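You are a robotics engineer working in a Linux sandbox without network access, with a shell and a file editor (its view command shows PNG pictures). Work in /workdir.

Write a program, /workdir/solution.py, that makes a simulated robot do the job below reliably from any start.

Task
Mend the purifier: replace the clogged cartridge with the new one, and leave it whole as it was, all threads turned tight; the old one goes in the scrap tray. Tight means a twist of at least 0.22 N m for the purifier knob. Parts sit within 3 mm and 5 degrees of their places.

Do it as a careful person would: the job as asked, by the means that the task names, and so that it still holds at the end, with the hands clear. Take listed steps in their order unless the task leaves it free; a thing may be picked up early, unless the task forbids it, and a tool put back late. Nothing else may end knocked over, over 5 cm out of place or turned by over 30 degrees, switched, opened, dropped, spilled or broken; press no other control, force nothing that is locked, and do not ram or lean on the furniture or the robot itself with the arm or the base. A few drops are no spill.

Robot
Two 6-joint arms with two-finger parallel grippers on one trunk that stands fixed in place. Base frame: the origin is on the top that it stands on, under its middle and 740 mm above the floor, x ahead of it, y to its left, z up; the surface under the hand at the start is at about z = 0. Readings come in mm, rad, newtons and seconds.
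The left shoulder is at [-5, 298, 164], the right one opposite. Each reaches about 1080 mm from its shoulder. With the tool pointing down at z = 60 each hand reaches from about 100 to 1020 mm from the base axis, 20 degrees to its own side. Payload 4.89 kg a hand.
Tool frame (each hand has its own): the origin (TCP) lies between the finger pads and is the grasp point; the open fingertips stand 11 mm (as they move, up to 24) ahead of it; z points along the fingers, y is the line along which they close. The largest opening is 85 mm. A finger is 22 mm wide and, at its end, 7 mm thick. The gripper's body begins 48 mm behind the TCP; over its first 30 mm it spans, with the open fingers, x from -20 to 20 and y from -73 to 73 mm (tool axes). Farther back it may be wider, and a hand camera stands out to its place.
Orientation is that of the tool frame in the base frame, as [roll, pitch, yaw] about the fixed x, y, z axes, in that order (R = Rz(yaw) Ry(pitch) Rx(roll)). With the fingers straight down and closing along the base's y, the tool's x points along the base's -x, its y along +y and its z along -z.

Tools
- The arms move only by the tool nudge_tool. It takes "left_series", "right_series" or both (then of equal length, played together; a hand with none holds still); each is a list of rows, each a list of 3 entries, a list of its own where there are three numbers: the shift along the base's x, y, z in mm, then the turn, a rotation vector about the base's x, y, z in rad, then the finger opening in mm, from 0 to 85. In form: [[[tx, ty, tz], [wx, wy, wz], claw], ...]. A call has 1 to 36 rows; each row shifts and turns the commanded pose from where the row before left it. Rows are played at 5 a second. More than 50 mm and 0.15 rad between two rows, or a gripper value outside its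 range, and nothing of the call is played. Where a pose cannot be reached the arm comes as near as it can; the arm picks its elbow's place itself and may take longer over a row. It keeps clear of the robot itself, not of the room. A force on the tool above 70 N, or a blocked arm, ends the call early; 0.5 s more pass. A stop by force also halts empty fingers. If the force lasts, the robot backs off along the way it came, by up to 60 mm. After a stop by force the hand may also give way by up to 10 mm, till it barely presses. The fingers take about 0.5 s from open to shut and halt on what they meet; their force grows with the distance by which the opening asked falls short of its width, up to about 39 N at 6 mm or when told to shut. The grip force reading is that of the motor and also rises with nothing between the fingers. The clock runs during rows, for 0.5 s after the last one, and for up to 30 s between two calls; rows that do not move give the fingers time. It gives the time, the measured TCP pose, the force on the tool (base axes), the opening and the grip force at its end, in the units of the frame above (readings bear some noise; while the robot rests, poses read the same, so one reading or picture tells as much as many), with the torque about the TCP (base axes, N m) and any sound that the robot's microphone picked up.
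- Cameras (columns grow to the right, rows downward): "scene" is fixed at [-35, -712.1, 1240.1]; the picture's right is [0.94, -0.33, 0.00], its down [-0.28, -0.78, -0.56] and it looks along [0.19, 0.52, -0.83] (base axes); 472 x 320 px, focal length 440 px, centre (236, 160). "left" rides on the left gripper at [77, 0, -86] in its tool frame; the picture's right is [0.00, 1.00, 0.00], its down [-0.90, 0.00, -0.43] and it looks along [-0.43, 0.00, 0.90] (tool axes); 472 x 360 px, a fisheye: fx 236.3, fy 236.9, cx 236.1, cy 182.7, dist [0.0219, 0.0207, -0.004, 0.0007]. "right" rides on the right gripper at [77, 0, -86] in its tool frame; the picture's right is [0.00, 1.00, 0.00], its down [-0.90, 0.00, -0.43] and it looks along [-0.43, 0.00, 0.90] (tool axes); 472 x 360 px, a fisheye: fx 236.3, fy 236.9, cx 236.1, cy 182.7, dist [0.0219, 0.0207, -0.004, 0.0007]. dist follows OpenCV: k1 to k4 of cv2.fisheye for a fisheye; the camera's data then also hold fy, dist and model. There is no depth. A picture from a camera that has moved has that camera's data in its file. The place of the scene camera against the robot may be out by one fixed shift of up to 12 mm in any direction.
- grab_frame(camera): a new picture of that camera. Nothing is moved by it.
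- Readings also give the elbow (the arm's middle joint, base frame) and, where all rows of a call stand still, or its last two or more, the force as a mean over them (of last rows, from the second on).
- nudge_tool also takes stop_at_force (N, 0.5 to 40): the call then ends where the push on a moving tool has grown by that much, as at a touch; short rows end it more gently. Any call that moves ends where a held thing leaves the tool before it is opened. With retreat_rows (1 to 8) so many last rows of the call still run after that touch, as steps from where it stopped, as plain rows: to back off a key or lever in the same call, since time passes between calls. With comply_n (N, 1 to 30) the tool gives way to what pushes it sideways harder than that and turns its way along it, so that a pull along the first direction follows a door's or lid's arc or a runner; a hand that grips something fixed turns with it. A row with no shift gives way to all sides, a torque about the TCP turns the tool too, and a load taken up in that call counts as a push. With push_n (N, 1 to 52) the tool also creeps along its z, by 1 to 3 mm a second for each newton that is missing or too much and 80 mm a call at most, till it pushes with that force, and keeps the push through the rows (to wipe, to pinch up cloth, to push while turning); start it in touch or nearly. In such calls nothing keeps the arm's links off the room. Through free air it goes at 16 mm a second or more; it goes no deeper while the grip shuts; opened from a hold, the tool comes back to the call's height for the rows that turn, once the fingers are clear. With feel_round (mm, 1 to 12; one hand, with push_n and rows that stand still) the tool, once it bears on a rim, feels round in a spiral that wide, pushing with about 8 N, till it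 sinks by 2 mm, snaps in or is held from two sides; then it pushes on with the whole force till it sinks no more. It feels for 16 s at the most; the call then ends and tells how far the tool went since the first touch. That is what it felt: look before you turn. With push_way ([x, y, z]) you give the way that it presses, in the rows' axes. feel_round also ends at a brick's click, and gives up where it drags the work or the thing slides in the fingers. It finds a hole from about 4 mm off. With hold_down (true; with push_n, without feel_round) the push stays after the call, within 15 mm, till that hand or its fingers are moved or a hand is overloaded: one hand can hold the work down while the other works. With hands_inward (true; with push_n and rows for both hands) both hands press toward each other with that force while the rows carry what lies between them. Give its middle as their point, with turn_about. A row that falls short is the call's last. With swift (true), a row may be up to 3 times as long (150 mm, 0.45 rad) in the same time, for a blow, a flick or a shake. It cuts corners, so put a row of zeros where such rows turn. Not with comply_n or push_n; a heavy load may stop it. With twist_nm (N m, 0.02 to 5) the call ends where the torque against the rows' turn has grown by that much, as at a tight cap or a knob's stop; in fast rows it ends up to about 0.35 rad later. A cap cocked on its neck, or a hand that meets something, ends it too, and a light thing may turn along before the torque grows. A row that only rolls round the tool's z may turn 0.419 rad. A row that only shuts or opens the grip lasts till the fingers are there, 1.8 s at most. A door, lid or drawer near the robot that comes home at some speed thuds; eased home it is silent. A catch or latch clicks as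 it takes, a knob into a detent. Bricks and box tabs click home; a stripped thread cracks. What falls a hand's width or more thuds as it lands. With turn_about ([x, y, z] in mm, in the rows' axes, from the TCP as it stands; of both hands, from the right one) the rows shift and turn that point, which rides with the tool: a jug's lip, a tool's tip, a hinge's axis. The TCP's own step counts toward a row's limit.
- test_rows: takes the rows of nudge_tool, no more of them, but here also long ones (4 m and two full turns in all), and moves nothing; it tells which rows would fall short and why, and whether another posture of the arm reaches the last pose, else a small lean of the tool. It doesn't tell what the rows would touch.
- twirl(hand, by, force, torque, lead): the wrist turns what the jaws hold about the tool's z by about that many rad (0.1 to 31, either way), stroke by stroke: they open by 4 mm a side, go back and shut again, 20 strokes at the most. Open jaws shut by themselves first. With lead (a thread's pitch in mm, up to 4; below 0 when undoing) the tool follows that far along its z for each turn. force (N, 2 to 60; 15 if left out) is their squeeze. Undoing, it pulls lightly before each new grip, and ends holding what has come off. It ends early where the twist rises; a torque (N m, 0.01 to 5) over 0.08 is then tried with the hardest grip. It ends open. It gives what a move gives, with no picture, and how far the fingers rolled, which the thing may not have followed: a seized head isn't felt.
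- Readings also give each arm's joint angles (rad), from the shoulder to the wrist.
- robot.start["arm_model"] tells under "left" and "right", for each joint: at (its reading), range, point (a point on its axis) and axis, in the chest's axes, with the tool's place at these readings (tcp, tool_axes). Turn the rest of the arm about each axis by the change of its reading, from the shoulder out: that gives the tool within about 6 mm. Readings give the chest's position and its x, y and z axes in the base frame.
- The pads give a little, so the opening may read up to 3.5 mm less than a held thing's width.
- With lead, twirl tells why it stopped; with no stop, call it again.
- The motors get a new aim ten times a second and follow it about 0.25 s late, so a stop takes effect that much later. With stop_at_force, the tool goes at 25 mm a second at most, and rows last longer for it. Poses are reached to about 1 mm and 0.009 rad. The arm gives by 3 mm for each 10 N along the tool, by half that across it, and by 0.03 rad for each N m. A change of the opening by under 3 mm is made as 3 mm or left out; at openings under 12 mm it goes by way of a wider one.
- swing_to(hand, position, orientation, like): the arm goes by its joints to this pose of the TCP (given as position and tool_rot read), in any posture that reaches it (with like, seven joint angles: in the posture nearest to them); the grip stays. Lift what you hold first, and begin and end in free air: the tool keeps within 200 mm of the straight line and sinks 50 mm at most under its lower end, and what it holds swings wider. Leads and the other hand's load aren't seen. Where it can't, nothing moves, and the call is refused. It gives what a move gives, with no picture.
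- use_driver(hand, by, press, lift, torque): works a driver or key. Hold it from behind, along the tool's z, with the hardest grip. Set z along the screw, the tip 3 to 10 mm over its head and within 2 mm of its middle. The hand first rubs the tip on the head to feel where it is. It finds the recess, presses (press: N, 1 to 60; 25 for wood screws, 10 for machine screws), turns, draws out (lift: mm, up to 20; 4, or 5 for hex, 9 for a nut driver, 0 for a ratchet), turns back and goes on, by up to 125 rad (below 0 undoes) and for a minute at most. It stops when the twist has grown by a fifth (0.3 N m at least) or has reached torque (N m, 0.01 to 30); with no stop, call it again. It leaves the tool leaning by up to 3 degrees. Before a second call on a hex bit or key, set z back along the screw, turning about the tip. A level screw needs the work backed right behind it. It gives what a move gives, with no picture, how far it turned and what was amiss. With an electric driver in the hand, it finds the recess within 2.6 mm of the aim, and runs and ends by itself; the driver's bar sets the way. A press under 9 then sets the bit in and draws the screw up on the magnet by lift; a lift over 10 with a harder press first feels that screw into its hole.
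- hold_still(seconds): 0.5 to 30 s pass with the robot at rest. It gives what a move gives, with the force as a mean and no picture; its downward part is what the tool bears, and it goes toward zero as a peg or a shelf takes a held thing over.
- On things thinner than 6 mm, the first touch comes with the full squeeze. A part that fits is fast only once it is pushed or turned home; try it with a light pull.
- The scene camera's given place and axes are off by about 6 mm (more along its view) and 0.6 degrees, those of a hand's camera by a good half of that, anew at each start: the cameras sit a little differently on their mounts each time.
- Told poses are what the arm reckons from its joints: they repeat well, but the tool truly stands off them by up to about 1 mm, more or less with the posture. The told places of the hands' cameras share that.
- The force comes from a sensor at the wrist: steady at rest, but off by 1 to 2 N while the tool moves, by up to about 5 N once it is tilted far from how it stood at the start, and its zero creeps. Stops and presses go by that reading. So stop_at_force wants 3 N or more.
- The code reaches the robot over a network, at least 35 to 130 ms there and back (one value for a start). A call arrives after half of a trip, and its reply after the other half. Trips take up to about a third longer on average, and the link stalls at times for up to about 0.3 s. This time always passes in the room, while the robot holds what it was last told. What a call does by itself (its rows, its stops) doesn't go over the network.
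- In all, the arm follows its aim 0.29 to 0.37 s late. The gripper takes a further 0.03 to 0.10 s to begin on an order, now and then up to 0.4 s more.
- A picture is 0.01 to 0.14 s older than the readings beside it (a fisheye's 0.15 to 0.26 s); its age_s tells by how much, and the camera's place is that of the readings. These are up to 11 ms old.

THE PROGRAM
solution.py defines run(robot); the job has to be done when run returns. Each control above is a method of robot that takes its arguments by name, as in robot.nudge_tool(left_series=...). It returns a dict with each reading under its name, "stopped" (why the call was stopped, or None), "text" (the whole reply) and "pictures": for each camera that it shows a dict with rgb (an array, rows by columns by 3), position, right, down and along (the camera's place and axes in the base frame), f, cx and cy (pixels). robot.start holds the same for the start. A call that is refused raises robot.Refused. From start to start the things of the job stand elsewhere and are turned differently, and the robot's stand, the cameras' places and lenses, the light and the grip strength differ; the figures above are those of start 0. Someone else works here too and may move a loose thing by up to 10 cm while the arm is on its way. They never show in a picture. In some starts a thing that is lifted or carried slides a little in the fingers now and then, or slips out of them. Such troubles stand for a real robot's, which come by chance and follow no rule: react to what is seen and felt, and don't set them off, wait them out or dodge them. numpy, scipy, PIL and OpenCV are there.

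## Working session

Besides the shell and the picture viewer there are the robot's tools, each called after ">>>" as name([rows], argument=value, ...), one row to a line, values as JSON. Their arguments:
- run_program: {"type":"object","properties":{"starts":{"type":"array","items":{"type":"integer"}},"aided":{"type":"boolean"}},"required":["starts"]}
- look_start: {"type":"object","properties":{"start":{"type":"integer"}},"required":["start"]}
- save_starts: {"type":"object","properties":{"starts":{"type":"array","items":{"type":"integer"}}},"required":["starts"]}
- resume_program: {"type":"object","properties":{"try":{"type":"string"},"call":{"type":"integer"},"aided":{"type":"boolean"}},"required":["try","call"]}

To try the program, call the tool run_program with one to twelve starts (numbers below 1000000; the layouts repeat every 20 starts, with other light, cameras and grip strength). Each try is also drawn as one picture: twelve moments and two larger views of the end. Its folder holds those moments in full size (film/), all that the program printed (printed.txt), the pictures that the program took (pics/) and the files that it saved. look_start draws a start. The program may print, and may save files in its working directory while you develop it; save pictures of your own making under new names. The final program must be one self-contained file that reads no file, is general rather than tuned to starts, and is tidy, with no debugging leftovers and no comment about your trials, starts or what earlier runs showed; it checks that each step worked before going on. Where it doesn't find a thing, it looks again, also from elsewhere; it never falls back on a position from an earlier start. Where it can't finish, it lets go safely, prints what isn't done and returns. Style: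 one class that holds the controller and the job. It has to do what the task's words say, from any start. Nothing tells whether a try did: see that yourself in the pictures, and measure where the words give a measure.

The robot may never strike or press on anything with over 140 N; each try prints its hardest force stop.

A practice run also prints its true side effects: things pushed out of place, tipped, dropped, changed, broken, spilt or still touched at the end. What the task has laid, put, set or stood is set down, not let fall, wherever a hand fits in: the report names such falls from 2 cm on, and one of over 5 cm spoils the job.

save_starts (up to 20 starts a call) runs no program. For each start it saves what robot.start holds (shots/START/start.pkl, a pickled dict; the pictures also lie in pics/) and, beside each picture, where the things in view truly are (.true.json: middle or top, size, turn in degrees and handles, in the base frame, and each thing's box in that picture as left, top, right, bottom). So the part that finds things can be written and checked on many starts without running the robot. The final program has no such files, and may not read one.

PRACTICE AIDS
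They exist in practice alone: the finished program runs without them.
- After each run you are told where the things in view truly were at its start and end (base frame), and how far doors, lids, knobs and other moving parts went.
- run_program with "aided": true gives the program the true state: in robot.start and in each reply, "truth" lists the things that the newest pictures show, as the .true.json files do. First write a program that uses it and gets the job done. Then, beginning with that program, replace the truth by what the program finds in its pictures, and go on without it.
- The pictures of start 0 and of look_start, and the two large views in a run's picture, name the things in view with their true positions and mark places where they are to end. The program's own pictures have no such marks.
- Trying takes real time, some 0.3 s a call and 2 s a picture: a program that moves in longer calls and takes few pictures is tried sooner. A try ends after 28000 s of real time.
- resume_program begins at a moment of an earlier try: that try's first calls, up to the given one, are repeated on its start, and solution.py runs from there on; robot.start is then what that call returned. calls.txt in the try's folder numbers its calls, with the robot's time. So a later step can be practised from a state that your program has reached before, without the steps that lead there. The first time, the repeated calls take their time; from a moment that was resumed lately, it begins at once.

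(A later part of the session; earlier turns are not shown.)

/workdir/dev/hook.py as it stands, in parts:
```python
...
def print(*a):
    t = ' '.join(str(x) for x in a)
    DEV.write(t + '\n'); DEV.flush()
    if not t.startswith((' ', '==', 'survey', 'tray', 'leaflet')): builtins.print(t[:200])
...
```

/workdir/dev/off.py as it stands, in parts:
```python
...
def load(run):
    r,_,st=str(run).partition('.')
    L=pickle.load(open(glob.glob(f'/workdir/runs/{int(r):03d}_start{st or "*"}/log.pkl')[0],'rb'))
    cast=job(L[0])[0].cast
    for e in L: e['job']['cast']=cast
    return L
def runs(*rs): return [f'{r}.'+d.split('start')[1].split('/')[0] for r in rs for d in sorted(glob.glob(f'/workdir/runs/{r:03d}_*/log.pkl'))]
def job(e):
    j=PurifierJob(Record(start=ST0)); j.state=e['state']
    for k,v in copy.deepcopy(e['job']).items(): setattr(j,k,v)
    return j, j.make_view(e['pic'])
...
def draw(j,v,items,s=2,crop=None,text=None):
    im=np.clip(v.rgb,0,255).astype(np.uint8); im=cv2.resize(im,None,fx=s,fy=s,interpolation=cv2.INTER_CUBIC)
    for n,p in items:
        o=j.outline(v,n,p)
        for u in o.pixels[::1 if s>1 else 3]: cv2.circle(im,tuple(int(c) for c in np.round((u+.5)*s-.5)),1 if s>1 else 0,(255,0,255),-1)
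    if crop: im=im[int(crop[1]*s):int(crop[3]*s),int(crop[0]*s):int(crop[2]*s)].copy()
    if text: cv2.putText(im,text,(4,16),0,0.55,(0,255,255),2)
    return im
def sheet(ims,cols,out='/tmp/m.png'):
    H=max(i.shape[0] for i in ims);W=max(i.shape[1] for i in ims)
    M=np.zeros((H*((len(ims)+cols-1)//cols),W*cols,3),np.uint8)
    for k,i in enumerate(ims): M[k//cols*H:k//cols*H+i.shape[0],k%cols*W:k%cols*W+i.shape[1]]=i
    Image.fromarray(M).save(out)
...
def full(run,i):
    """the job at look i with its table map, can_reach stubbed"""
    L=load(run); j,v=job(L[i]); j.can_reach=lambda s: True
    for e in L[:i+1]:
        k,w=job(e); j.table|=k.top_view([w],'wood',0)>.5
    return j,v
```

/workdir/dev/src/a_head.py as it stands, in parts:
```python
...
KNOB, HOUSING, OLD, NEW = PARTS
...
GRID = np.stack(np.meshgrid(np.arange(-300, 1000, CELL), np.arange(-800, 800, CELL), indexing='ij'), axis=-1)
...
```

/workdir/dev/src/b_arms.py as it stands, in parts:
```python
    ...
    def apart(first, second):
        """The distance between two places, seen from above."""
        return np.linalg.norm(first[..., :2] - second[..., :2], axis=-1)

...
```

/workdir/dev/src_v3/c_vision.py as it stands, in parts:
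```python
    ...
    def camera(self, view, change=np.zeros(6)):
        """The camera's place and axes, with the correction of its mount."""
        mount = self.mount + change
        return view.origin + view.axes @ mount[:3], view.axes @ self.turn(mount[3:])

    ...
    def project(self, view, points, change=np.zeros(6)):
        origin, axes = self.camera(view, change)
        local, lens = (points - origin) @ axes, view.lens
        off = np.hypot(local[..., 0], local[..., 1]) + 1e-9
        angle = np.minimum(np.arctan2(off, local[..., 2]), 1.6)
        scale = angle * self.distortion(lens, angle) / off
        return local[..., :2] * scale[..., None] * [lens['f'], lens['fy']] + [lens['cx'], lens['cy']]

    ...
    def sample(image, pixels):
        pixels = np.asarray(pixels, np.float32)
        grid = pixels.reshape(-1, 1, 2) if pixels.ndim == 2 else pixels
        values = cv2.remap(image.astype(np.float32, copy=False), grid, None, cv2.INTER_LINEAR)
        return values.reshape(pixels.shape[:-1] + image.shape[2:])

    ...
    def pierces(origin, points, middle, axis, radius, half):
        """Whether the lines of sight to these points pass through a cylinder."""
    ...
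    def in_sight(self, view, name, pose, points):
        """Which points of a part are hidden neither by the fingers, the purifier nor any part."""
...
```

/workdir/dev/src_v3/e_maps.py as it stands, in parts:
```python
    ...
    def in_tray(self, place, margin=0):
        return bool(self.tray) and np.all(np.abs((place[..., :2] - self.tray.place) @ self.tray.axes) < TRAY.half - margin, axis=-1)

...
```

>>> run_program(starts=[43,47,49,53,60,61,62,64,65,66,68,70], aided=true)

```text
start 43: the program ran to its end; ended at 1045 s after 462 calls; force stops 0; side effects: none; picture: runs/026_start43/film.png
truly, at the start (base frame, mm): new cartridge middle [294.0, -176.0, 48.0], turned 86.0 degrees; purifier housing middle [235.0, -80.0, 78.0], turned -90.0 degrees; purifier knob middle [235.0, -80.0, 142.0], turned -90.0 degrees; scrap tray top [215.0, 195.0, 4.0], turned 122.0 degrees; purifier leaflet middle [536.0, -34.0, 133.0], turned -71.0 degrees
truly, at the end (base frame, mm): purifier housing middle [234.0, -81.0, 78.0], turned 45.0 degrees; purifier knob middle [235.0, -80.0, 142.0], turned 77.0 degrees; clogged cartridge middle [216.0, 195.0, 52.0], turned -171.0 degrees; scrap tray top [215.0, 195.0, 4.0], turned 122.0 degrees; purifier leaflet middle [536.0, -34.0, 133.0], turned -71.0 degrees; scrap tray middle [215.0, 195.0, 15.0], turned -58.0 degrees
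Setback: the housing slipped from the fingers.
Setback: the housing does not go onto its seat.
Setback: the knob slipped from the fingers.
Setback: the knob slipped from the fingers.
The purifier is mended.
cpu 27.6 time 1045.1 calls 462

start 47: the program ran to its end; ended at 797 s after 304 calls; force stops 0; side effects: none; picture: runs/026_start47/film.png
truly, at the start (base frame, mm): new cartridge middle [265.0, -168.0, 48.0], turned -91.0 degrees; purifier housing middle [185.0, -80.0, 78.0], turned -90.0 degrees; purifier knob middle [185.0, -80.0, 142.0], turned -90.0 degrees; scrap tray top [201.0, 283.0, 4.0], turned 81.0 degrees; purifier leaflet middle [543.0, 2.0, 133.0], turned -86.0 degrees
truly, at the end (base frame, mm): purifier housing middle [185.0, -81.0, 78.0], turned -92.0 degrees; purifier knob middle [185.0, -80.0, 142.0], turned 18.0 degrees; clogged cartridge middle [199.0, 283.0, 52.0], turned 94.0 degrees; scrap tray top [201.0, 283.0, 4.0], turned 81.0 degrees; purifier leaflet middle [543.0, 2.0, 133.0], turned -86.0 degrees
FORCED DROP clogged cartridge at [182.3 -76.4 252.3]
Setback: the clogged cartridge slipped from the fingers.
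FORCED DROP housing at [184.7 -80.9 262.2]
Setback: the housing slipped from the fingers.
FORCED DROP knob at [265.   38.4  62.8]
Setback: the knob slipped from the fingers.
Setback: the knob is no longer between the fingers.
The purifier is mended.
cpu 15.3 time 797.2 calls 304

start 49: the program ran to its end; ended at 828 s after 309 calls; force stops 0; side effects: none; picture: runs/026_start49/film.png
truly, at the start (base frame, mm): new cartridge middle [137.0, -231.0, 48.0], turned -102.0 degrees; purifier housing middle [285.0, -30.0, 78.0], turned -90.0 degrees; purifier knob middle [285.0, -30.0, 142.0], turned -90.0 degrees; scrap tray top [263.0, 345.0, 4.0], turned 86.0 degrees; purifier leaflet middle [546.0, 215.0, 133.0], turned -83.0 degrees
truly, at the end (base frame, mm): purifier housing middle [285.0, -31.0, 78.0], turned -102.0 degrees; purifier knob middle [285.0, -30.0, 142.0], turned -144.0 degrees; clogged cartridge middle [265.0, 344.0, 52.0], turned -174.0 degrees; scrap tray top [263.0, 345.0, 4.0], turned 86.0 degrees; purifier leaflet middle [546.0, 215.0, 133.0], turned -83.0 degrees
FORCED DROP housing at [284.3 -30.7 222.8]
Setback: the housing slipped from the fingers.
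FORCED DROP clogged cartridge at [279.6  -6.8 252.2]
Setback: the clogged cartridge slipped from the fingers.
FORCED DROP new cartridge at [ 135.5 -230.5  110.7]
FORCED DROP knob at [230.3  95.9  63.1]
Setback: the knob slipped from the fingers.
The purifier is mended.
cpu 15.6 time 827.5 calls 309

start 53: the program ran to its end; ended at 704 s after 246 calls; force stops 0; side effects: none; picture: runs/026_start53/film.png
truly, at the start (base frame, mm): new cartridge middle [219.0, -254.0, 48.0], turned 116.0 degrees; purifier housing middle [285.0, -130.0, 78.0], turned -90.0 degrees; purifier knob middle [285.0, -130.0, 142.0], turned -90.0 degrees; scrap tray top [201.0, 235.0, 4.0], turned 61.0 degrees; purifier leaflet middle [577.0, 60.0, 133.0], turned -99.0 degrees
truly, at the end (base frame, mm): purifier housing middle [285.0, -131.0, 78.0], turned -82.0 degrees; purifier knob middle [285.0, -130.0, 142.0], turned 72.0 degrees; clogged cartridge middle [200.0, 232.0, 52.0], turned -180.0 degrees; scrap tray top [201.0, 235.0, 4.0], turned 61.0 degrees; purifier leaflet middle [577.0, 60.0, 133.0], turned -99.0 degrees
Setback: the housing slipped from the fingers.
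FORCED DROP knob at [200.1 -85.5  92. ]
Setback: the knob slipped from the fingers.
The purifier is mended.
cpu 12.2 time 704.3 calls 246

start 60: the program ran to its end; ended at 702 s after 233 calls; force stops 0; side effects: none; picture: runs/026_start60/film.png
truly, at the start (base frame, mm): new cartridge middle [203.0, -279.0, 48.0], turned 102.0 degrees; purifier housing middle [235.0, -130.0, 78.0], turned -90.0 degrees; purifier knob middle [235.0, -130.0, 142.0], turned -90.0 degrees; scrap tray top [175.0, 227.0, 4.0], turned 120.0 degrees; purifier leaflet middle [556.0, 43.0, 133.0], turned -83.0 degrees
truly, at the end (base frame, mm): purifier housing middle [235.0, -130.0, 78.0], turned -92.0 degrees; purifier knob middle [235.0, -130.0, 142.0], turned 70.0 degrees; clogged cartridge middle [181.0, 225.0, 52.0], turned -180.0 degrees; scrap tray top [175.0, 227.0, 4.0], turned 120.0 degrees; purifier leaflet middle [556.0, 43.0, 133.0], turned -83.0 degrees
FORCED DROP knob at [268.8 -78.5 186.2]
Setback: the knob slipped from the fingers.
FORCED DROP housing at [ 235.8 -130.4  235. ]
Setback: the housing slipped from the fingers.
Setback: the knob slipped from the fingers.
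The purifier is mended.
cpu 11.5 time 701.5 calls 233

start 61: the program ran to its end; ended at 1453 s after 812 calls; force stops 0; side effects: none; picture: runs/026_start61/film.png
truly, at the start (base frame, mm): new cartridge middle [223.0, -220.0, 48.0], turned -175.0 degrees; purifier housing middle [185.0, -130.0, 78.0], turned -90.0 degrees; purifier knob middle [185.0, -130.0, 142.0], turned -90.0 degrees; scrap tray top [161.0, 109.0, 4.0], turned 53.0 degrees; purifier leaflet middle [478.0, 140.0, 133.0], turned -108.0 degrees
truly, at the end (base frame, mm): purifier housing middle [185.0, -130.0, 78.0], turned -137.0 degrees; purifier knob middle [185.0, -130.0, 142.0], turned 15.0 degrees; clogged cartridge middle [159.0, 107.0, 25.0], turned 56.0 degrees; scrap tray top [160.0, 110.0, 4.0], turned 53.0 degrees; scrap tray middle [160.0, 110.0, 15.0], turned -127.0 degrees
FORCED DROP knob at [255.8   0.5  64.1]
Setback: the knob slipped from the fingers.
FORCED DROP housing at [ 352.1 -173.4  255.4]
Setback: the housing slipped from the fingers.
FORCED DROP clogged cartridge at [176.6 -62.6 211.7]
Setback: the clogged cartridge slipped from the fingers.
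Setback: the clogged cartridge did not stay where it was put.
Setback: the clogged cartridge did not stay where it was put.
Setback: the clogged cartridge did not stay where it was put.
Setback: the clogged cartridge did not stay where it was put.
Setback: the clogged cartridge did not stay where it was put.
Setback: the clogged cartridge did not stay where it was put.
Setback: the clogged cartridge did not stay where it was put.
Setback: the clogged cartridge did not stay where it was put.
Setback: the clogged cartridge did not stay where it was put.
The purifier is mended.
cpu 60.8 time 1452.5 calls 812

start 62: the program ran to its end; ended at 705 s after 236 calls; force stops 0; side effects: none; picture: runs/026_start62/film.png
truly, at the start (base frame, mm): new cartridge middle [337.0, -324.0, 48.0], turned -69.0 degrees; purifier housing middle [235.0, -80.0, 78.0], turned -90.0 degrees; purifier knob middle [235.0, -80.0, 142.0], turned -90.0 degrees; scrap tray top [299.0, 278.0, 4.0], turned 90.0 degrees; purifier leaflet middle [514.0, 156.0, 133.0], turned -89.0 degrees
truly, at the end (base frame, mm): purifier housing middle [235.0, -81.0, 78.0], turned -8.0 degrees; purifier knob middle [235.0, -80.0, 142.0], turned 18.0 degrees; clogged cartridge middle [302.0, 278.0, 52.0], turned -99.0 degrees; scrap tray top [299.0, 279.0, 4.0], turned 90.0 degrees; purifier leaflet middle [514.0, 156.0, 133.0], turned -89.0 degrees
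FORCED DROP housing at [233.7 -79.6 222.8]
Setback: the housing slipped from the fingers.
Setback: the housing slipped from the fingers.
The purifier is mended.
cpu 11.1 time 705.0 calls 236

start 64: the program ran to its end; ended at 734 s after 251 calls; force stops 0; side effects: none; picture: runs/026_start64/film.png
truly, at the start (base frame, mm): new cartridge middle [198.0, -412.0, 48.0], turned 36.0 degrees; purifier housing middle [235.0, -130.0, 78.0], turned -90.0 degrees; purifier knob middle [235.0, -130.0, 142.0], turned -90.0 degrees; scrap tray top [312.0, 156.0, 4.0], turned 93.0 degrees; purifier leaflet middle [555.0, 18.0, 133.0], turned -90.0 degrees
truly, at the end (base frame, mm): purifier housing middle [236.0, -130.0, 78.0], turned -92.0 degrees; purifier knob middle [235.0, -130.0, 142.0], turned 27.0 degrees; clogged cartridge middle [317.0, 154.0, 52.0], turned -91.0 degrees; scrap tray top [312.0, 156.0, 4.0], turned 93.0 degrees; purifier leaflet middle [555.0, 18.0, 133.0], turned -90.0 degrees; scrap tray middle [312.0, 156.0, 15.0], turned -87.0 degrees
FORCED DROP clogged cartridge at [294.4  80.4 143. ]
Setback: the clogged cartridge slipped from the fingers.
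FORCED DROP new cartridge at [ 217.3 -278.6  137.9]
Setback: the new cartridge slipped from the fingers.
The purifier is mended.
cpu 10.8 time 734.3 calls 251

start 65: the program ran to its end; ended at 648 s after 206 calls; force stops 0; side effects: none; picture: runs/026_start65/film.png
truly, at the start (base frame, mm): new cartridge middle [166.0, -200.0, 48.0], turned -126.0 degrees; purifier housing middle [285.0, -80.0, 78.0], turned -90.0 degrees; purifier knob middle [285.0, -80.0, 142.0], turned -90.0 degrees; scrap tray top [283.0, 277.0, 4.0], turned 71.0 degrees; purifier leaflet middle [658.0, 3.0, 133.0], turned -88.0 degrees; scrap tray middle [283.0, 277.0, 15.0], turned -109.0 degrees
truly, at the end (base frame, mm): purifier housing middle [285.0, -80.0, 78.0], turned -119.0 degrees; purifier knob middle [285.0, -80.0, 142.0], turned 37.0 degrees; clogged cartridge middle [286.0, 276.0, 52.0], turned -91.0 degrees; scrap tray top [283.0, 277.0, 4.0], turned 71.0 degrees
FORCED DROP knob at [184.3  19.6  65.7]
Setback: the knob slipped from the fingers.
FORCED DROP housing at [284.9 -81.4 128.4]
Setback: the arm did not get where it was sent (it fell short).
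Setback: something is in the way of the housing.
The purifier is mended.
cpu 10.4 time 648.2 calls 206

start 66: the program ran to its end; ended at 720 s after 258 calls; force stops 0; side effects: none; picture: runs/026_start66/film.png
truly, at the start (base frame, mm): new cartridge middle [205.0, -169.0, 48.0], turned -97.0 degrees; purifier housing middle [285.0, -30.0, 78.0], turned -90.0 degrees; purifier knob middle [285.0, -30.0, 142.0], turned -90.0 degrees; scrap tray top [219.0, 173.0, 4.0], turned 78.0 degrees; purifier leaflet middle [547.0, 19.0, 133.0], turned -100.0 degrees
truly, at the end (base frame, mm): purifier housing middle [286.0, -30.0, 78.0], turned -89.0 degrees; purifier knob middle [285.0, -30.0, 142.0], turned 178.0 degrees; clogged cartridge middle [221.0, 175.0, 52.0], turned -167.0 degrees; scrap tray top [218.0, 173.0, 4.0], turned 78.0 degrees; purifier leaflet middle [547.0, 19.0, 133.0], turned -100.0 degrees; scrap tray middle [218.0, 173.0, 15.0], turned -102.0 degrees
FORCED DROP knob at [291.3 -19.5 194.9]
Setback: the knob slipped from the fingers.
FORCED DROP housing at [368.2  73.  129.4]
Setback: the housing slipped from the fingers.
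The purifier is mended.
cpu 12.9 time 720.2 calls 258

start 68: the program ran to its end; ended at 758 s after 277 calls; force stops 0; side effects: none; picture: runs/026_start68/film.png
truly, at the start (base frame, mm): new cartridge middle [186.0, -401.0, 48.0], turned 67.0 degrees; purifier housing middle [285.0, -130.0, 78.0], turned -90.0 degrees; purifier knob middle [285.0, -130.0, 142.0], turned -90.0 degrees; scrap tray top [252.0, 232.0, 4.0], turned 86.0 degrees; purifier leaflet middle [629.0, 45.0, 133.0], turned -103.0 degrees
truly, at the end (base frame, mm): purifier housing middle [285.0, -129.0, 78.0], turned -90.0 degrees; purifier knob middle [285.0, -130.0, 142.0], turned -46.0 degrees; clogged cartridge middle [252.0, 232.0, 52.0], turned -74.0 degrees; scrap tray top [252.0, 232.0, 4.0], turned 86.0 degrees
FORCED DROP knob at [ 267.8 -134.4  196.1]
Setback: the knob slipped from the fingers.
FORCED DROP clogged cartridge at [ 284.1 -128.7  216.8]
Setback: the clogged cartridge slipped from the fingers.
The purifier is mended.
cpu 13.4 time 757.9 calls 277

start 70: the program ran to its end; ended at 449 s after 124 calls; force stops 0; side effects: wf knob on the floor; picture: runs/026_start70/film.png
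truly, at the start (base frame, mm): new cartridge middle [276.0, -368.0, 48.0], turned -115.0 degrees; purifier housing middle [185.0, -80.0, 78.0], turned -90.0 degrees; purifier knob middle [185.0, -80.0, 142.0], turned -90.0 degrees; scrap tray top [186.0, 185.0, 4.0], turned 88.0 degrees; purifier leaflet middle [539.0, 3.0, 133.0], turned -88.0 degrees
truly, at the end (base frame, mm): new cartridge middle [276.0, -368.0, 48.0], turned -115.0 degrees; purifier housing middle [185.0, -80.0, 78.0], turned -90.0 degrees; scrap tray top [186.0, 185.0, 4.0], turned 88.0 degrees; purifier leaflet middle [539.0, 3.0, 133.0], turned -88.0 degrees; scrap tray middle [186.0, 185.0, 15.0], turned -92.0 degrees
FORCED DROP knob at [196.6 -64.8 193.1]
Setback: the knob slipped from the fingers.
Stopped: the knob is nowhere to be seen. Not done: take the knob off, take the housing off, put the clogged cartridge in the tray, fit the new cartridge, put the housing back, screw the knob tight, lo
cpu 19.6 time 448.8 calls 124
```

```bash
cd /workdir && awk '/FORCED DROP clogged/{f=1} f' runs/026_start61/dev.txt | cut -c1-220 | head -60
```

```text
FORCED DROP clogged cartridge at [176.6 -62.6 211.7]
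   #101 heard: thud
Setback: the clogged cartridge slipped from the fingers.
   #107 look 22 t345 at [176.  -57.6 340.   -1.1  -0. ] w 60.0
     NEWPOSE knob [268.9 -11.   10. ] ax [  0   0 100] agr 1.00/0.92 fill 1.00 | err [-0.1  1.   0. ] tilt 0
     NEWPOSE clogged cartridge [219.9  -4.7  20.9] ax [62 79 -6] agr 0.86/0.80 fill 0.78 | err [-4.1  3.3 -0.1] tilt 90
   grip clogged cartridge ([212.0, -15.0, 31.0], [0.91, -0.3], 54.9) tests 11 cpu 0.6
   #122 look 23 t354 at [211.9 -14.7 140.4   0.9  -0.3] w 54.8
     NEWPOSE clogged cartridge [211.2   0.9  21.8] ax [61 80 -3] agr 0.86/0.80 fill 0.98 | err [-5.8  3.9  0.8] tilt 90
   grip clogged cartridge ([217.0, 9.0, 31.0], [-2.22, -0.3], 51.0) tests 11 cpu 0.6
   #137 look 24 t365 at [217.5   8.4 140.2  -2.2  -0.3] w 50.8
     MISSED clogged cartridge [224.0, -9.0, 21.0] 90
   #140 look 25 t369 at [ 219.8 -110.3  340.5   -1.     0. ] w 50.8
     NEWPOSE clogged cartridge [223.9  -7.6  20.6] ax [61 79 -4] agr 0.88/0.80 fill 0.92 | err [-0.1  1.4 -0.4] tilt 90
   grip clogged cartridge ([216.0, -17.0, 31.0], [0.91, -0.3], 51.0) tests 11 cpu 0.6
   #155 look 26 t378 at [216.7 -16.1 140.7   0.9  -0.3] w 50.8
     seen clogged cartridge [223.9  -9.2  22.1] ax [60 80 -4] agr 0.87/0.80 fill 0.95 | err [-0.1 -0.2  1.1] tilt 90
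   #156 t383 nudge_tool {'stop_at_force': 7} [216.3 -19.8  31.7] F [-0.1, 0.4, 0.2] T 0.0 w 50.8  | 
   #162 look 28 t388 at [210.8 -26.3  68.9   0.9  -0.3] w 40.0
     HELD [-9.3 -0.  13.2] clogged cartridge [218.6 -16.1  59.1] ax [61 79 -2] agr 0.52/0.67 fill 1.00 | err [-0.4 -0.1  1.1] tilt 90 true in hand [-9.3 -0.3 14.3]
   release clogged cartridge [172. 118.  35.] [-2.68, -0.32] axis [-0.9 -0.4  0. ]
   #166 look 29 t397 at [171.6 118.9  69.1  -2.7  -0.3] w 40.0
     HELD [-9.2  0.  17.8] clogged cartridge [158.8 112.5  55. ] ax [-89 -45  -6] agr 0.46/0.66 fill 0.80 | err [-0.2 -0.5 -3. ] tilt 89 true in hand [-9.8 -0.4 14.9]
   #167 t401 nudge_tool {'stop_at_force': 4} [171.9 117.   36.3] F [-0.7, 0.1, 0.8] T 0.03 w 40.0  | stopped in row 14 (left hand): touch
   #171 look 30 t404 at [171.7 117.5 106.5  -2.7  -0.3] w 62.1
     TRAY None [[160.0, 110.0, 15.0]]
Setback: the clogged cartridge did not stay where it was put.
   #177 look 31 t414 at [ 184.5 -131.5  339.    -1.1    0. ] w 62.1
     MISSED clogged cartridge [161.0, 109.0, 25.0] 90
   #180 look 32 t419 at [ 219.9 -328.5  340.2   -1.2   -0. ] w 62.1
     MISSED clogged cartridge [161.0, 109.0, 25.0] 90
   #183 look 33 t424 at [ 429.3 -109.9  340.6   -0.8   -0. ] w 62.1
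     MISSED clogged cartridge [161.0, 109.0, 25.0] 90
   #186 look 34 t429 at [ 430.3 -329.   219.5   -0.9   -0. ] w 62.1
   #189 look 35 t436 at [430.5 110.1 340.3  -0.4   0. ] w 62.1
     MISSED clogged cartridge [161.0, 109.0, 25.0] 90
   #192 look 36 t442 at [219.6 329.7 340.6   0.3  -0. ] w 62.1
     NEWPOSE clogged cartridge [159.7 107.4  20.5] ax [89 47  0] agr 0.74/0.80 fill 0.56 | err [-1.3 -1.6 -4.5] tilt 90
   #195 look 37 t447 at [429.4 329.8 339.9   0.1   0. ] w 62.1
   #198 look 38 t455 at [ 183.7 -129.6  339.8    0.5    0. ] w 62.1
     TRAY (array([160., 112.]), 0.53) [[160.0, 110.0, 4.0], [160.0, 110.0, 15.0]]
   grip clogged cartridge ([170.0, 113.0, 30.0], [-2.66, -0.3], 61.4) tests 11 cpu 0.7
   #213 look 39 t466 at [168.9 113.9 140.1  -2.7  -0.3] w 62.1
     NEWPOSE clogged cartridge [160.6 109.2  25.6] ax [89 46  2] agr 0.72/0.79 fill 0.39 | err [-0.4  0.2  0.6] tilt 90
   #214 t472 nudge_tool {'stop_at_force': 7} [169.6 113.4  36. ] F [-0.5, -0.3, 0.0] T 0.03 w 62.1  | 
   #223 look 41 t479 at [178.1 118.9  72.5  -2.7  -0.3] w 39.7
     HELD [-7.7  0.  17.5] clogged cartridge [167.  113.2  58. ] ax [89 46  8] agr 0.41/0.67 fill 0.97 | err [-1.   0.2 -3. ] tilt 90 true in hand [-7.8  0.6 14.4]
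   release clogged cartridge [172. 118.  38.] [-2.68, -0.38] axis [ 0.9  0.4 -0. ]
   #227 look 42 t482 at [172.2 117.6  72.8  -2.7  -0.4] w 39.7
     HELD [-7.6  0.  17.9] clogged cartridge [160.  111.4  58.9] ax [89 45  0] agr 0.43/0.68 fill 0.66 | err [-1.  -0.6 -3.1] tilt 85 true in hand [-7.7 -0.1 14.7]
   #228 t485 nudge_tool {'stop_at_force': 4} [172.7 117.9  38.5] F [-0.3, -0.3, 0.1] T 0.01 w 39.7  | stopped in row 14 (left hand): touch
   #232 look 43 t489 at [172.3 118.2 108.6  -2.7  -0.4] w 62.1
     TRAY None [[160.0, 110.0, 15.0]]
Setback: the clogged cartridge did not stay where it was put.
   #238 look 44 t498 at [ 184.6 -131.1  340.    -1.1   -0. ] w 62.1
     MISSED clogged cartridge [162.0, 113.0, 25.0] 90
   #241 look 45 t502 at [ 220.  -330.1  340.1   -1.2    0. ] w 62.1
     MISSED clogged cartridge [162.0, 113.0, 25.0] 90
   #244 look 46 t508 at [ 429.5 -109.6  339.9   -0.8   -0. ] w 62.1
     MISSED clogged cartridge [162.0, 113.0, 25.0] 90
```

```bash
cd /workdir && for s in 43 47 49 53 60 61 62 64 65 66 68; do echo "-- $s"; awk '/STEP screw_on/{f=1} f' runs/026_start$s/dev.txt | grep "comply\|twist_nm\|force': 8\|feel_round\|twirl" | cut -c1-190 | tail -6; done
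```

```text
-- 43
   #450 t868 nudge_tool {'push_n': 5, 'twist_nm': 0.2} [234.3 -80.1 163.6] F [-1.7, -3.4, 3.7] T 0.04 w 33.6  | 
   #451 t870 nudge_tool {'stop_at_force': 8} [234.3 -80.2 163.6] F [-0.4, -0.9, -0.6] T 0.03 w 33.6  | stopped in row 5 (left hand): touch
   #453 t935 twirl {'by': 31, 'force': 35, 'lead': 1.25, 'torque': 0.38} [234.9 -80.4 160.6] F [0.2, -0.8, -0.6] T -0.01 w 50.4 16.581 | 
   #454 t999 twirl {'by': 31, 'force': 35, 'lead': 1.25, 'torque': 0.38} [235.1 -80.  157.3] F [0.2, -0.6, -0.9] T 0.01 w 50.4 15.708 | 
   #455 t1024 twirl {'by': 31, 'force': 35, 'lead': 1.25, 'torque': 0.38} [234.8 -79.8 157.1] F [0.0, -0.8, -0.8] T 0.01 w 50.4 1.431 | the twist at the wrist rose to the torque asked for
   #456 t1035 twirl {'by': 31, 'force': 35, 'lead': 1.25, 'torque': 0.38} [234.7 -80.  157.1] F [-0.1, -0.6, -0.7] T 0.02 w 50.4 0.0 | the twist at the wrist rose to the torque asked for
-- 47
   #292 t609 nudge_tool {'push_n': 5, 'twist_nm': 0.2} [183.8 -80.4 163.5] F [-4.9, -2.9, 7.3] T 0.0 w 33.5  | 
   #293 t610 nudge_tool {'stop_at_force': 8} [183.8 -80.4 163.5] F [-0.5, -3.1, -0.2] T -0.02 w 33.5  | stopped in row 4 (left hand): touch
   #295 t681 twirl {'by': 31, 'force': 35, 'lead': 1.25, 'torque': 0.38} [184.2 -79.9 160.2] F [0.8, 0.3, 0.5] T -0.06 w 50.5 16.581 | 
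   #296 t749 twirl {'by': 31, 'force': 35, 'lead': 1.25, 'torque': 0.38} [185.2 -79.5 157.5] F [0.8, 0.3, 0.5] T -0.03 w 50.5 15.708 | 
   #297 t774 twirl {'by': 31, 'force': 35, 'lead': 1.25, 'torque': 0.38} [184.9 -80.3 157.5] F [0.7, 1.5, 0.5] T -0.04 w 50.5 1.379 | the twist at the wrist rose to the torque asked for
   #298 t787 twirl {'by': 31, 'force': 35, 'lead': 1.25, 'torque': 0.38} [184.8 -80.4 157.3] F [0.4, 0.5, -0.6] T -0.04 w 50.5 0.0 | the twist at the wrist rose to the torque asked for
-- 49
   #297 t642 nudge_tool {'push_n': 5, 'twist_nm': 0.2} [285.  -29.7 164.1] F [0.0, 1.0, 5.5] T 0.04 w 33.7  | 
   #298 t644 nudge_tool {'stop_at_force': 8} [285.  -29.7 164.1] F [-0.2, -0.4, -0.6] T 0.01 w 33.7  | stopped in row 5 (left hand): touch
   #300 t711 twirl {'by': 31, 'force': 35, 'lead': 1.25, 'torque': 0.38} [285.1 -30.  160.6] F [0.4, -0.2, -0.1] T 0.01 w 50.5 16.581 | 
   #301 t780 twirl {'by': 31, 'force': 35, 'lead': 1.25, 'torque': 0.38} [285.  -29.2 157.9] F [0.4, -0.4, 0.2] T 0.01 w 50.5 15.708 | 
   #302 t804 twirl {'by': 31, 'force': 35, 'lead': 1.25, 'torque': 0.38} [284.9 -30.  157.5] F [-0.2, 0.1, -0.3] T 0.02 w 50.5 1.361 | the twist at the wrist rose to the torque asked for
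   #303 t817 twirl {'by': 31, 'force': 35, 'lead': 1.25, 'torque': 0.38} [284.8 -30.2 157.3] F [-0.3, -0.4, -0.1] T 0.02 w 50.5 0.0 | the twist at the wrist rose to the torque asked for
-- 53
   #234 t521 nudge_tool {'push_n': 5, 'twist_nm': 0.2} [ 283.  -130.6  163.4] F [-8.0, -10.2, 5.9] T 0.03 w 33.7  | 
   #235 t522 nudge_tool {'stop_at_force': 8} [ 283.  -130.6  163.4] F [0.4, 0.0, 0.0] T 0.01 w 33.7  | stopped in row 3 (left hand): touch
   #237 t590 twirl {'by': 31, 'force': 35, 'lead': 1.25, 'torque': 0.38} [ 285.1 -130.2  160.7] F [0.0, 0.1, 0.2] T 0.02 w 50.4 16.581 | 
   #238 t657 twirl {'by': 31, 'force': 35, 'lead': 1.25, 'torque': 0.38} [ 285.  -130.1  158.7] F [-0.2, -0.6, 0.3] T 0.01 w 50.4 15.708 | 
   #239 t681 twirl {'by': 31, 'force': 35, 'lead': 1.25, 'torque': 0.38} [ 284.9 -130.   158.8] F [0.3, -0.3, 0.1] T 0.01 w 50.4 1.396 | the twist at the wrist rose to the torque asked for
   #240 t694 twirl {'by': 31, 'force': 35, 'lead': 1.25, 'torque': 0.38} [ 284.9 -130.   158.8] F [-0.2, 0.0, 0.2] T 0.01 w 50.4 0.0 | the twist at the wrist rose to the torque asked for
-- 60
   #221 t513 nudge_tool {'push_n': 5, 'twist_nm': 0.2} [ 235.5 -130.   163.2] F [-0.4, 0.9, 4.9] T 0.06 w 33.6  | 
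   #222 t515 nudge_tool {'stop_at_force': 8} [ 235.5 -129.9  163.2] F [0.9, 0.1, -0.5] T 0.0 w 33.6  | stopped in row 5 (left hand): touch
   #224 t586 twirl {'by': 31, 'force': 35, 'lead': 1.25, 'torque': 0.38} [ 236.1 -130.4  160.4] F [0.3, 0.1, 0.0] T 0.02 w 50.1 16.581 | 
   #225 t655 twirl {'by': 31, 'force': 35, 'lead': 1.25, 'torque': 0.38} [ 235.8 -130.3  157.3] F [0.5, -0.3, -0.6] T 0.01 w 50.4 15.708 | 
   #226 t679 twirl {'by': 31, 'force': 35, 'lead': 1.25, 'torque': 0.38} [ 235.2 -129.9  157. ] F [0.1, -0.4, -0.5] T 0.02 w 50.4 1.414 | the twist at the wrist rose to the torque asked for
   #227 t691 twirl {'by': 31, 'force': 35, 'lead': 1.25, 'torque': 0.38} [ 235.1 -129.9  156.8] F [0.8, -0.2, -0.1] T 0.02 w 50.1 0.0 | the twist at the wrist rose to the torque asked for
-- 61
   #800 t1276 nudge_tool {'push_n': 5, 'twist_nm': 0.2} [ 186.5 -129.6  164.3] F [4.6, -2.6, 3.8] T 0.04 w 33.6  | 
   #801 t1277 nudge_tool {'stop_at_force': 8} [ 186.5 -129.6  164.3] F [1.2, -0.9, -0.2] T 0.02 w 33.6  | stopped in row 3 (left hand): touch
   #803 t1344 twirl {'by': 31, 'force': 35, 'lead': 1.25, 'torque': 0.38} [ 184.9 -130.2  162.3] F [0.7, -0.3, -0.1] T 0.02 w 49.3 16.581 | 
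   #804 t1406 twirl {'by': 31, 'force': 35, 'lead': 1.25, 'torque': 0.38} [ 184.6 -129.9  159.8] F [0.6, -0.3, 0.2] T 0.0 w 50.5 15.708 | 
   #805 t1430 twirl {'by': 31, 'force': 35, 'lead': 1.25, 'torque': 0.38} [ 185.  -129.7  159.8] F [0.3, -0.3, 0.0] T -0.01 w 50.5 1.431 | the twist at the wrist rose to the torque asked for
   #806 t1442 twirl {'by': 31, 'force': 35, 'lead': 1.25, 'torque': 0.38} [ 185.1 -129.7  159.8] F [0.6, -0.7, 0.2] T 0.0 w 50.5 0.0 | the twist at the wrist rose to the torque asked for
-- 62
   #224 t525 nudge_tool {'push_n': 5, 'twist_nm': 0.2} [236.  -79.5 163.9] F [4.2, 5.1, 4.7] T 0.03 w 33.6  | 
   #225 t526 nudge_tool {'stop_at_force': 8} [236.  -79.4 163.9] F [3.2, 1.2, 0.2] T -0.01 w 33.6  | stopped in row 4 (left hand): touch
   #227 t592 twirl {'by': 31, 'force': 35, 'lead': 1.25, 'torque': 0.38} [234.9 -79.7 160.5] F [-0.2, 0.6, 0.0] T -0.02 w 50.4 16.581 | 
   #228 t658 twirl {'by': 31, 'force': 35, 'lead': 1.25, 'torque': 0.38} [235.3 -79.9 157.4] F [-0.8, 0.6, 0.2] T -0.02 w 50.4 15.708 | 
   #229 t683 twirl {'by': 31, 'force': 35, 'lead': 1.25, 'torque': 0.38} [235.2 -79.6 156.9] F [-0.2, 0.5, 0.2] T -0.02 w 50.4 2.042 | the twist at the wrist rose to the torque asked for
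   #230 t696 twirl {'by': 31, 'force': 35, 'lead': 1.25, 'torque': 0.38} [235.2 -79.8 157. ] F [-0.2, 0.4, -0.1] T -0.01 w 50.4 0.0 | the twist at the wrist rose to the torque asked for
-- 64
   #239 t549 nudge_tool {'push_n': 5, 'twist_nm': 0.2} [ 234.2 -129.8  164.2] F [-4.5, -3.3, 5.4] T 0.03 w 33.6  | 
   #240 t550 nudge_tool {'stop_at_force': 8} [ 234.2 -129.8  164.2] F [-1.1, -3.4, 0.3] T 0.02 w 33.6  | stopped in row 4 (left hand): touch
   #242 t618 twirl {'by': 31, 'force': 35, 'lead': 1.25, 'torque': 0.38} [ 235.2 -129.7  160.9] F [0.7, 0.2, 0.4] T -0.01 w 50.4 16.581 | 
   #243 t686 twirl {'by': 31, 'force': 35, 'lead': 1.25, 'torque': 0.38} [ 235.2 -129.9  157.7] F [0.4, 0.0, 0.3] T 0.0 w 50.4 15.708 | 
   #244 t711 twirl {'by': 31, 'force': 35, 'lead': 1.25, 'torque': 0.38} [ 235.1 -129.7  157.8] F [0.0, -0.2, -0.3] T -0.01 w 50.4 1.361 | the twist at the wrist rose to the torque asked for
   #245 t724 twirl {'by': 31, 'force': 35, 'lead': 1.25, 'torque': 0.38} [ 235.  -129.8  157.5] F [0.6, 0.3, -0.2] T -0.02 w 50.4 0.0 | the twist at the wrist rose to the torque asked for
-- 65
   #194 t468 nudge_tool {'push_n': 5, 'twist_nm': 0.2} [283.6 -80.1 163.1] F [-2.1, -5.5, 4.3] T 0.01 w 33.6  | 
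   #195 t469 nudge_tool {'stop_at_force': 8} [283.6 -80.1 163.1] F [-0.5, -3.8, 1.8] T -0.01 w 33.6  | stopped in row 4 (left hand): touch
   #197 t536 twirl {'by': 31, 'force': 35, 'lead': 1.25, 'torque': 0.38} [284.4 -79.3 160.9] F [0.0, -0.1, 0.7] T -0.02 w 49.2 16.581 | 
   #198 t602 twirl {'by': 31, 'force': 35, 'lead': 1.25, 'torque': 0.38} [284.4 -79.4 159.7] F [0.3, -0.5, 0.7] T 0.0 w 49.2 15.708 | 
   #199 t626 twirl {'by': 31, 'force': 35, 'lead': 1.25, 'torque': 0.38} [285.1 -79.7 159.1] F [0.4, -0.3, 0.6] T -0.01 w 50.4 1.431 | the twist at the wrist rose to the torque asked for
   #200 t638 twirl {'by': 31, 'force': 35, 'lead': 1.25, 'torque': 0.38} [285.3 -79.6 159.1] F [-0.1, 0.2, 0.9] T -0.01 w 50.4 0.0 | the twist at the wrist rose to the torque asked for
-- 66
   #246 t543 nudge_tool {'push_n': 5, 'twist_nm': 0.2} [283.4 -30.7 163.6] F [-5.3, -9.4, 4.4] T 0.04 w 33.5  | 
   #247 t544 nudge_tool {'stop_at_force': 8} [283.4 -30.7 163.7] F [0.1, -0.8, 0.1] T 0.01 w 33.5  | stopped in row 4 (left hand): touch
   #249 t610 twirl {'by': 31, 'force': 35, 'lead': 1.25, 'torque': 0.38} [284.7 -29.9 159.3] F [0.8, -0.5, 0.8] T 0.02 w 50.4 16.581 | 
   #250 t674 twirl {'by': 31, 'force': 35, 'lead': 1.25, 'torque': 0.38} [285.3 -30.3 155.8] F [0.5, -0.2, 0.3] T 0.01 w 50.4 15.708 | 
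   #251 t698 twirl {'by': 31, 'force': 35, 'lead': 1.25, 'torque': 0.38} [284.9 -29.2 155.7] F [0.2, -0.3, 0.3] T 0.01 w 50.4 1.431 | the twist at the wrist rose to the torque asked for
   #252 t710 twirl {'by': 31, 'force': 35, 'lead': 1.25, 'torque': 0.38} [285.1 -29.1 155.6] F [0.6, -0.3, 0.5] T 0.01 w 50.4 0.0 | the twist at the wrist rose to the torque asked for
-- 68
   #265 t579 nudge_tool {'push_n': 5, 'twist_nm': 0.2} [ 285.  -129.7  163.3] F [0.9, -1.7, 4.9] T 0.03 w 35.6  | 
   #266 t580 nudge_tool {'stop_at_force': 8} [ 285.  -129.7  163.3] F [-0.2, -0.1, 0.8] T 0.03 w 35.6  | stopped in row 5 (left hand): touch
   #268 t646 twirl {'by': 31, 'force': 35, 'lead': 1.25, 'torque': 0.38} [ 284.6 -129.6  160.9] F [0.0, 0.4, 0.5] T 0.0 w 53.2 16.581 | 
   #269 t711 twirl {'by': 31, 'force': 35, 'lead': 1.25, 'torque': 0.38} [ 284.8 -129.5  157.6] F [0.0, 0.2, 0.6] T 0.0 w 52.4 15.708 | 
   #270 t736 twirl {'by': 31, 'force': 35, 'lead': 1.25, 'torque': 0.38} [ 285.1 -129.8  157.1] F [-0.1, 0.5, 0.4] T 0.0 w 50.4 2.077 | the twist at the wrist rose to the torque asked for
   #271 t749 twirl {'by': 31, 'force': 35, 'lead': 1.25, 'torque': 0.38} [ 284.8 -130.2  157.2] F [-0.1, 0.2, 0.7] T -0.02 w 50.4 0.0 | the twist at the wrist rose to the torque asked for
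```

```bash
cd /workdir/dev && cat > t.py <<'E'
from off import *
L=load('26.61'); ims=[]
for i in (30,31,39):
    j,v=job(L[i]); ims.append(draw(j,v,[],1,None,str(i)))
for i in (30,31,39):
    j,v=job(L[i]); m=np.zeros(v.rgb.shape,np.uint8); m[v.mask['wood']]=(160,130,60); m[v.mask['olive']]=(0,255,0); m[v.mask['red']]=(255,0,0); m[v.mask['dark']]=(0,0,255); ims.append(m)
sheet(ims,3)
E
python3 t.py
```

```text
(no output)
```

View /tmp/m.png

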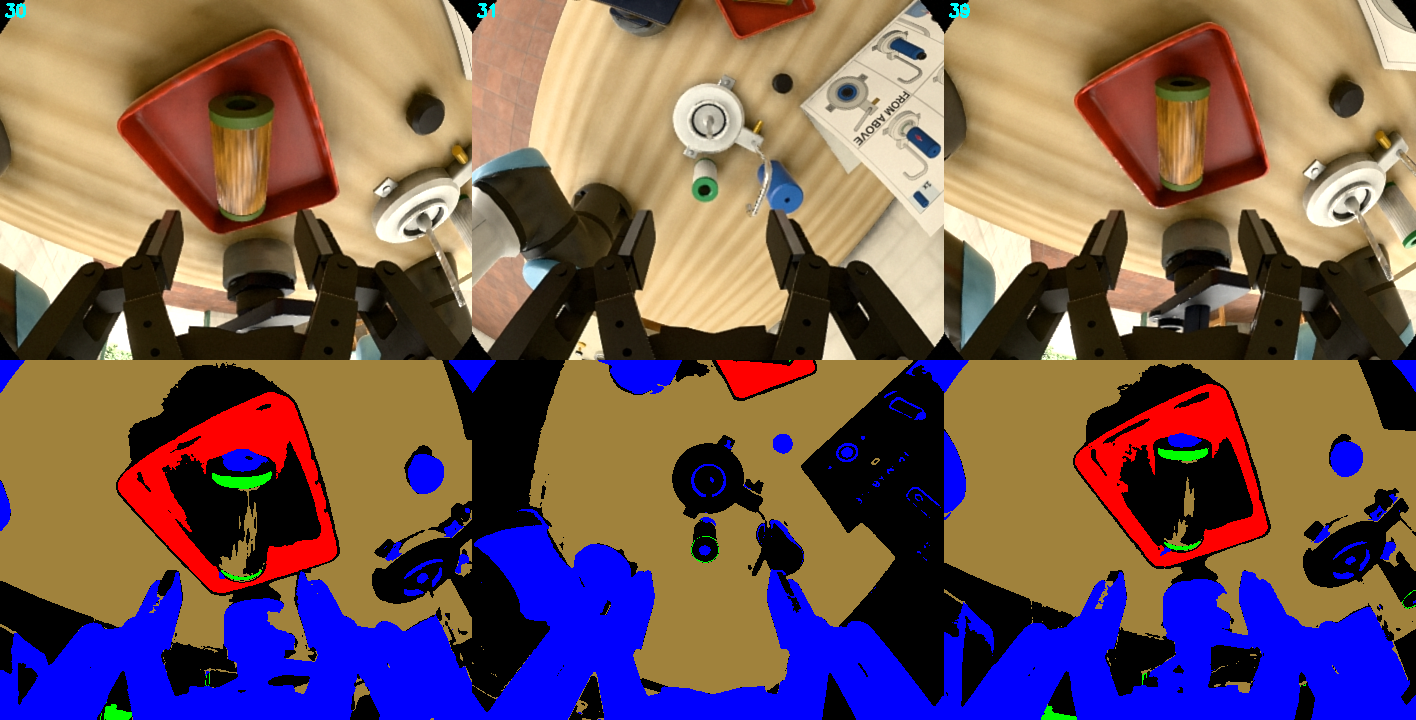

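```bash
cd /workdir/dev && cat > t.py <<'E'
from off import *
rows=[]
for r in runs(21,24,26):
    L=load(r); T=[];C=[]
    for e in L[11:]:
        t=[x for x in e['truth'] or [] if x['name']=='scrap tray' and 'top' in x]
        if not e['job']['tray'] or e['job']['held']: continue
        j,v=job(e)
        if j.apart(j.tray.place,v.origin)>200: continue
        cells=GRID[j.in_tray(GRID,10)]; P=np.c_[cells,np.full(len(cells),10)]
        ok=j.in_sight(v,KNOB,None,P)
        if OLD in j.poses: ok&=~j.pierces(j.camera(v)[0],P,j.poses[OLD].middle,j.poses[OLD].axis,27,54)
        if ok.sum()>100: T.append(j.sample(cv2.GaussianBlur(v.rgb,(0,0),.7),j.project(v,P[ok])))
    if T:
        T=np.vstack(T); R,G,B=T.T
        print(r,len(T),'r/g',np.percentile((R-10)/G,[2,10,50]),'r/b',np.percentile((R-10)/B,[2,10,50]),'b/g',np.percentile(B/G,[2,50,98]),'red %.2f'%np.mean((R>2.1*G+10)&(R>2.1*B+10)),'new %.2f'%np.mean((R>1.65*G+10)&(R>1.65*B+10)))
E
python3 t.py
```

```text
21.22 7586 r/g [1.69 2.53 3.19] r/b [1.94 3.58 7.85] b/g [0.12 0.41 0.87] red 0.95 new 0.98
21.28 430 r/g [0.69 1.46 3.38] r/b [ 2.6   4.81 15.82] b/g [0.04 0.2  0.55] red 0.80 new 0.83
21.29 3444 r/g [1.49 1.97 3.37] r/b [1.69 2.29 6.01] b/g [0.22 0.57 0.88] red 0.88 new 0.95
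21.30 3407 r/g [2.84 3.17 3.47] r/b [ 4.91  6.79 10.91] b/g [0.07 0.32 0.58] red 1.00 new 1.00
21.32 571 r/g [1.49 1.59 1.82] r/b [1.65 1.78 2.12] b/g [0.15 0.86 0.9 ] red 0.26 new 0.80
21.33 1329 r/g [0.64 0.71 2.92] r/b [0.62 0.73 5.25] b/g [0.25 0.57 1.06] red 0.81 new 0.84
21.34 2968 r/g [0.75 2.19 3.37] r/b [0.76 3.09 7.32] b/g [0.15 0.46 0.98] red 0.90 new 0.91
21.35 1413 r/g [2.54 2.76 3.16] r/b [4.02 4.96 7.37] b/g [0.15 0.43 0.63] red 1.00 new 1.00
21.36 702 r/g [1.5  1.59 1.94] r/b [1.69 1.79 2.32] b/g [0.17 0.83 0.89] red 0.42 new 0.83
21.37 457 r/g [2.6  2.96 3.5 ] r/b [ 4.57  6.65 16.05] b/g [0.03 0.22 0.57] red 1.00 new 1.00
21.38 2600 r/g [3.02 3.31 3.67] r/b [ 5.86  8.39 17.88] b/g [0.04 0.21 0.53] red 1.00 new 1.00
24.40 1503 r/g [2.01 2.44 3.41] r/b [2.46 3.33 9.88] b/g [0.11 0.35 0.82] red 0.97 new 1.00
24.42 1060 r/g [2.85 2.96 3.39] r/b [4.21 4.78 9.08] b/g [0.13 0.37 0.68] red 1.00 new 1.00
24.43 3250 r/g [1.46 1.62 3.55] r/b [ 1.61  1.83 12.11] b/g [0.1  0.29 0.9 ] red 0.85 new 0.89
24.45 524 r/g [2.98 3.04 3.37] r/b [ 6.4   6.86 11.44] b/g [0.04 0.29 0.47] red 1.00 new 1.00
24.46 3522 r/g [1.45 1.78 3.26] r/b [1.61 2.02 6.5 ] b/g [0.16 0.5  0.9 ] red 0.89 new 0.91
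24.47 753 r/g [2.63 2.82 3.52] r/b [ 3.94  4.47 10.22] b/g [0.12 0.35 0.68] red 1.00 new 1.00
24.48 1654 r/g [3.14 3.27 3.47] r/b [ 6.51  7.68 11.6 ] b/g [0.06 0.29 0.5 ] red 1.00 new 1.00
24.51 2874 r/g [2.11 2.37 2.78] r/b [2.6  3.17 4.36] b/g [0.21 0.63 0.81] red 0.98 new 0.99
24.53 519 r/g [1.68 1.82 2.44] r/b [1.95 2.14 3.06] b/g [0.13 0.79 0.87] red 0.69 new 1.00
24.57 475 r/g [2.41 2.89 3.16] r/b [3.16 4.75 5.83] b/g [0.13 0.54 0.76] red 0.99 new 1.00
24.59 8848 r/g [2.61 3.13 3.38] r/b [3.76 6.4  8.5 ] b/g [0.16 0.4  0.69] red 1.00 new 1.00
26.43 4493 r/g [1.5  2.   3.43] r/b [1.66 2.68 8.9 ] b/g [0.13 0.39 0.9 ] red 0.90 new 0.93
26.47 1107 r/g [3.13 3.24 3.4 ] r/b [6.85 7.63 9.92] b/g [0.15 0.34 0.47] red 1.00 new 1.00
26.49 520 r/g [1.56 1.58 2.46] r/b [1.79 1.82 3.45] b/g [0.04 0.71 0.88] red 0.59 new 0.78
26.53 519 r/g [1.68 1.85 2.5 ] r/b [1.91 2.17 3.12] b/g [0.13 0.79 0.88] red 0.71 new 0.99
26.60 1416 r/g [1.75 2.04 3.35] r/b [ 2.1   2.6  10.32] b/g [0.08 0.33 0.84] red 0.88 new 0.99
26.61 19785 r/g [1.16 1.52 2.33] r/b [1.67 2.03 3.86] b/g [0.04 0.59 0.89] red 0.61 new 0.85
26.62 636 r/g [2.65 2.74 3.01] r/b [4.29 4.65 7.06] b/g [0.14 0.43 0.63] red 1.00 new 1.00
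26.64 4252 r/g [2.68 3.04 3.36] r/b [3.59 4.99 7.12] b/g [0.18 0.47 0.75] red 1.00 new 1.00
26.65 531 r/g [2.97 3.07 3.51] r/b [4.73 5.14 7.72] b/g [0.13 0.45 0.65] red 1.00 new 1.00
26.66 5685 r/g [1.52 2.2  3.08] r/b [1.76 2.99 6.55] b/g [0.15 0.47 0.87] red 0.91 new 0.94
26.68 881 r/g [2.57 2.67 3.22] r/b [3.68 4.07 8.4 ] b/g [0.14 0.38 0.71] red 1.00 new 1.00
26.70 2417 r/g [0.67 2.07 2.85] r/b [0.64 2.51 4.56] b/g [0.18 0.62 1.06] red 0.90 new 0.91
```

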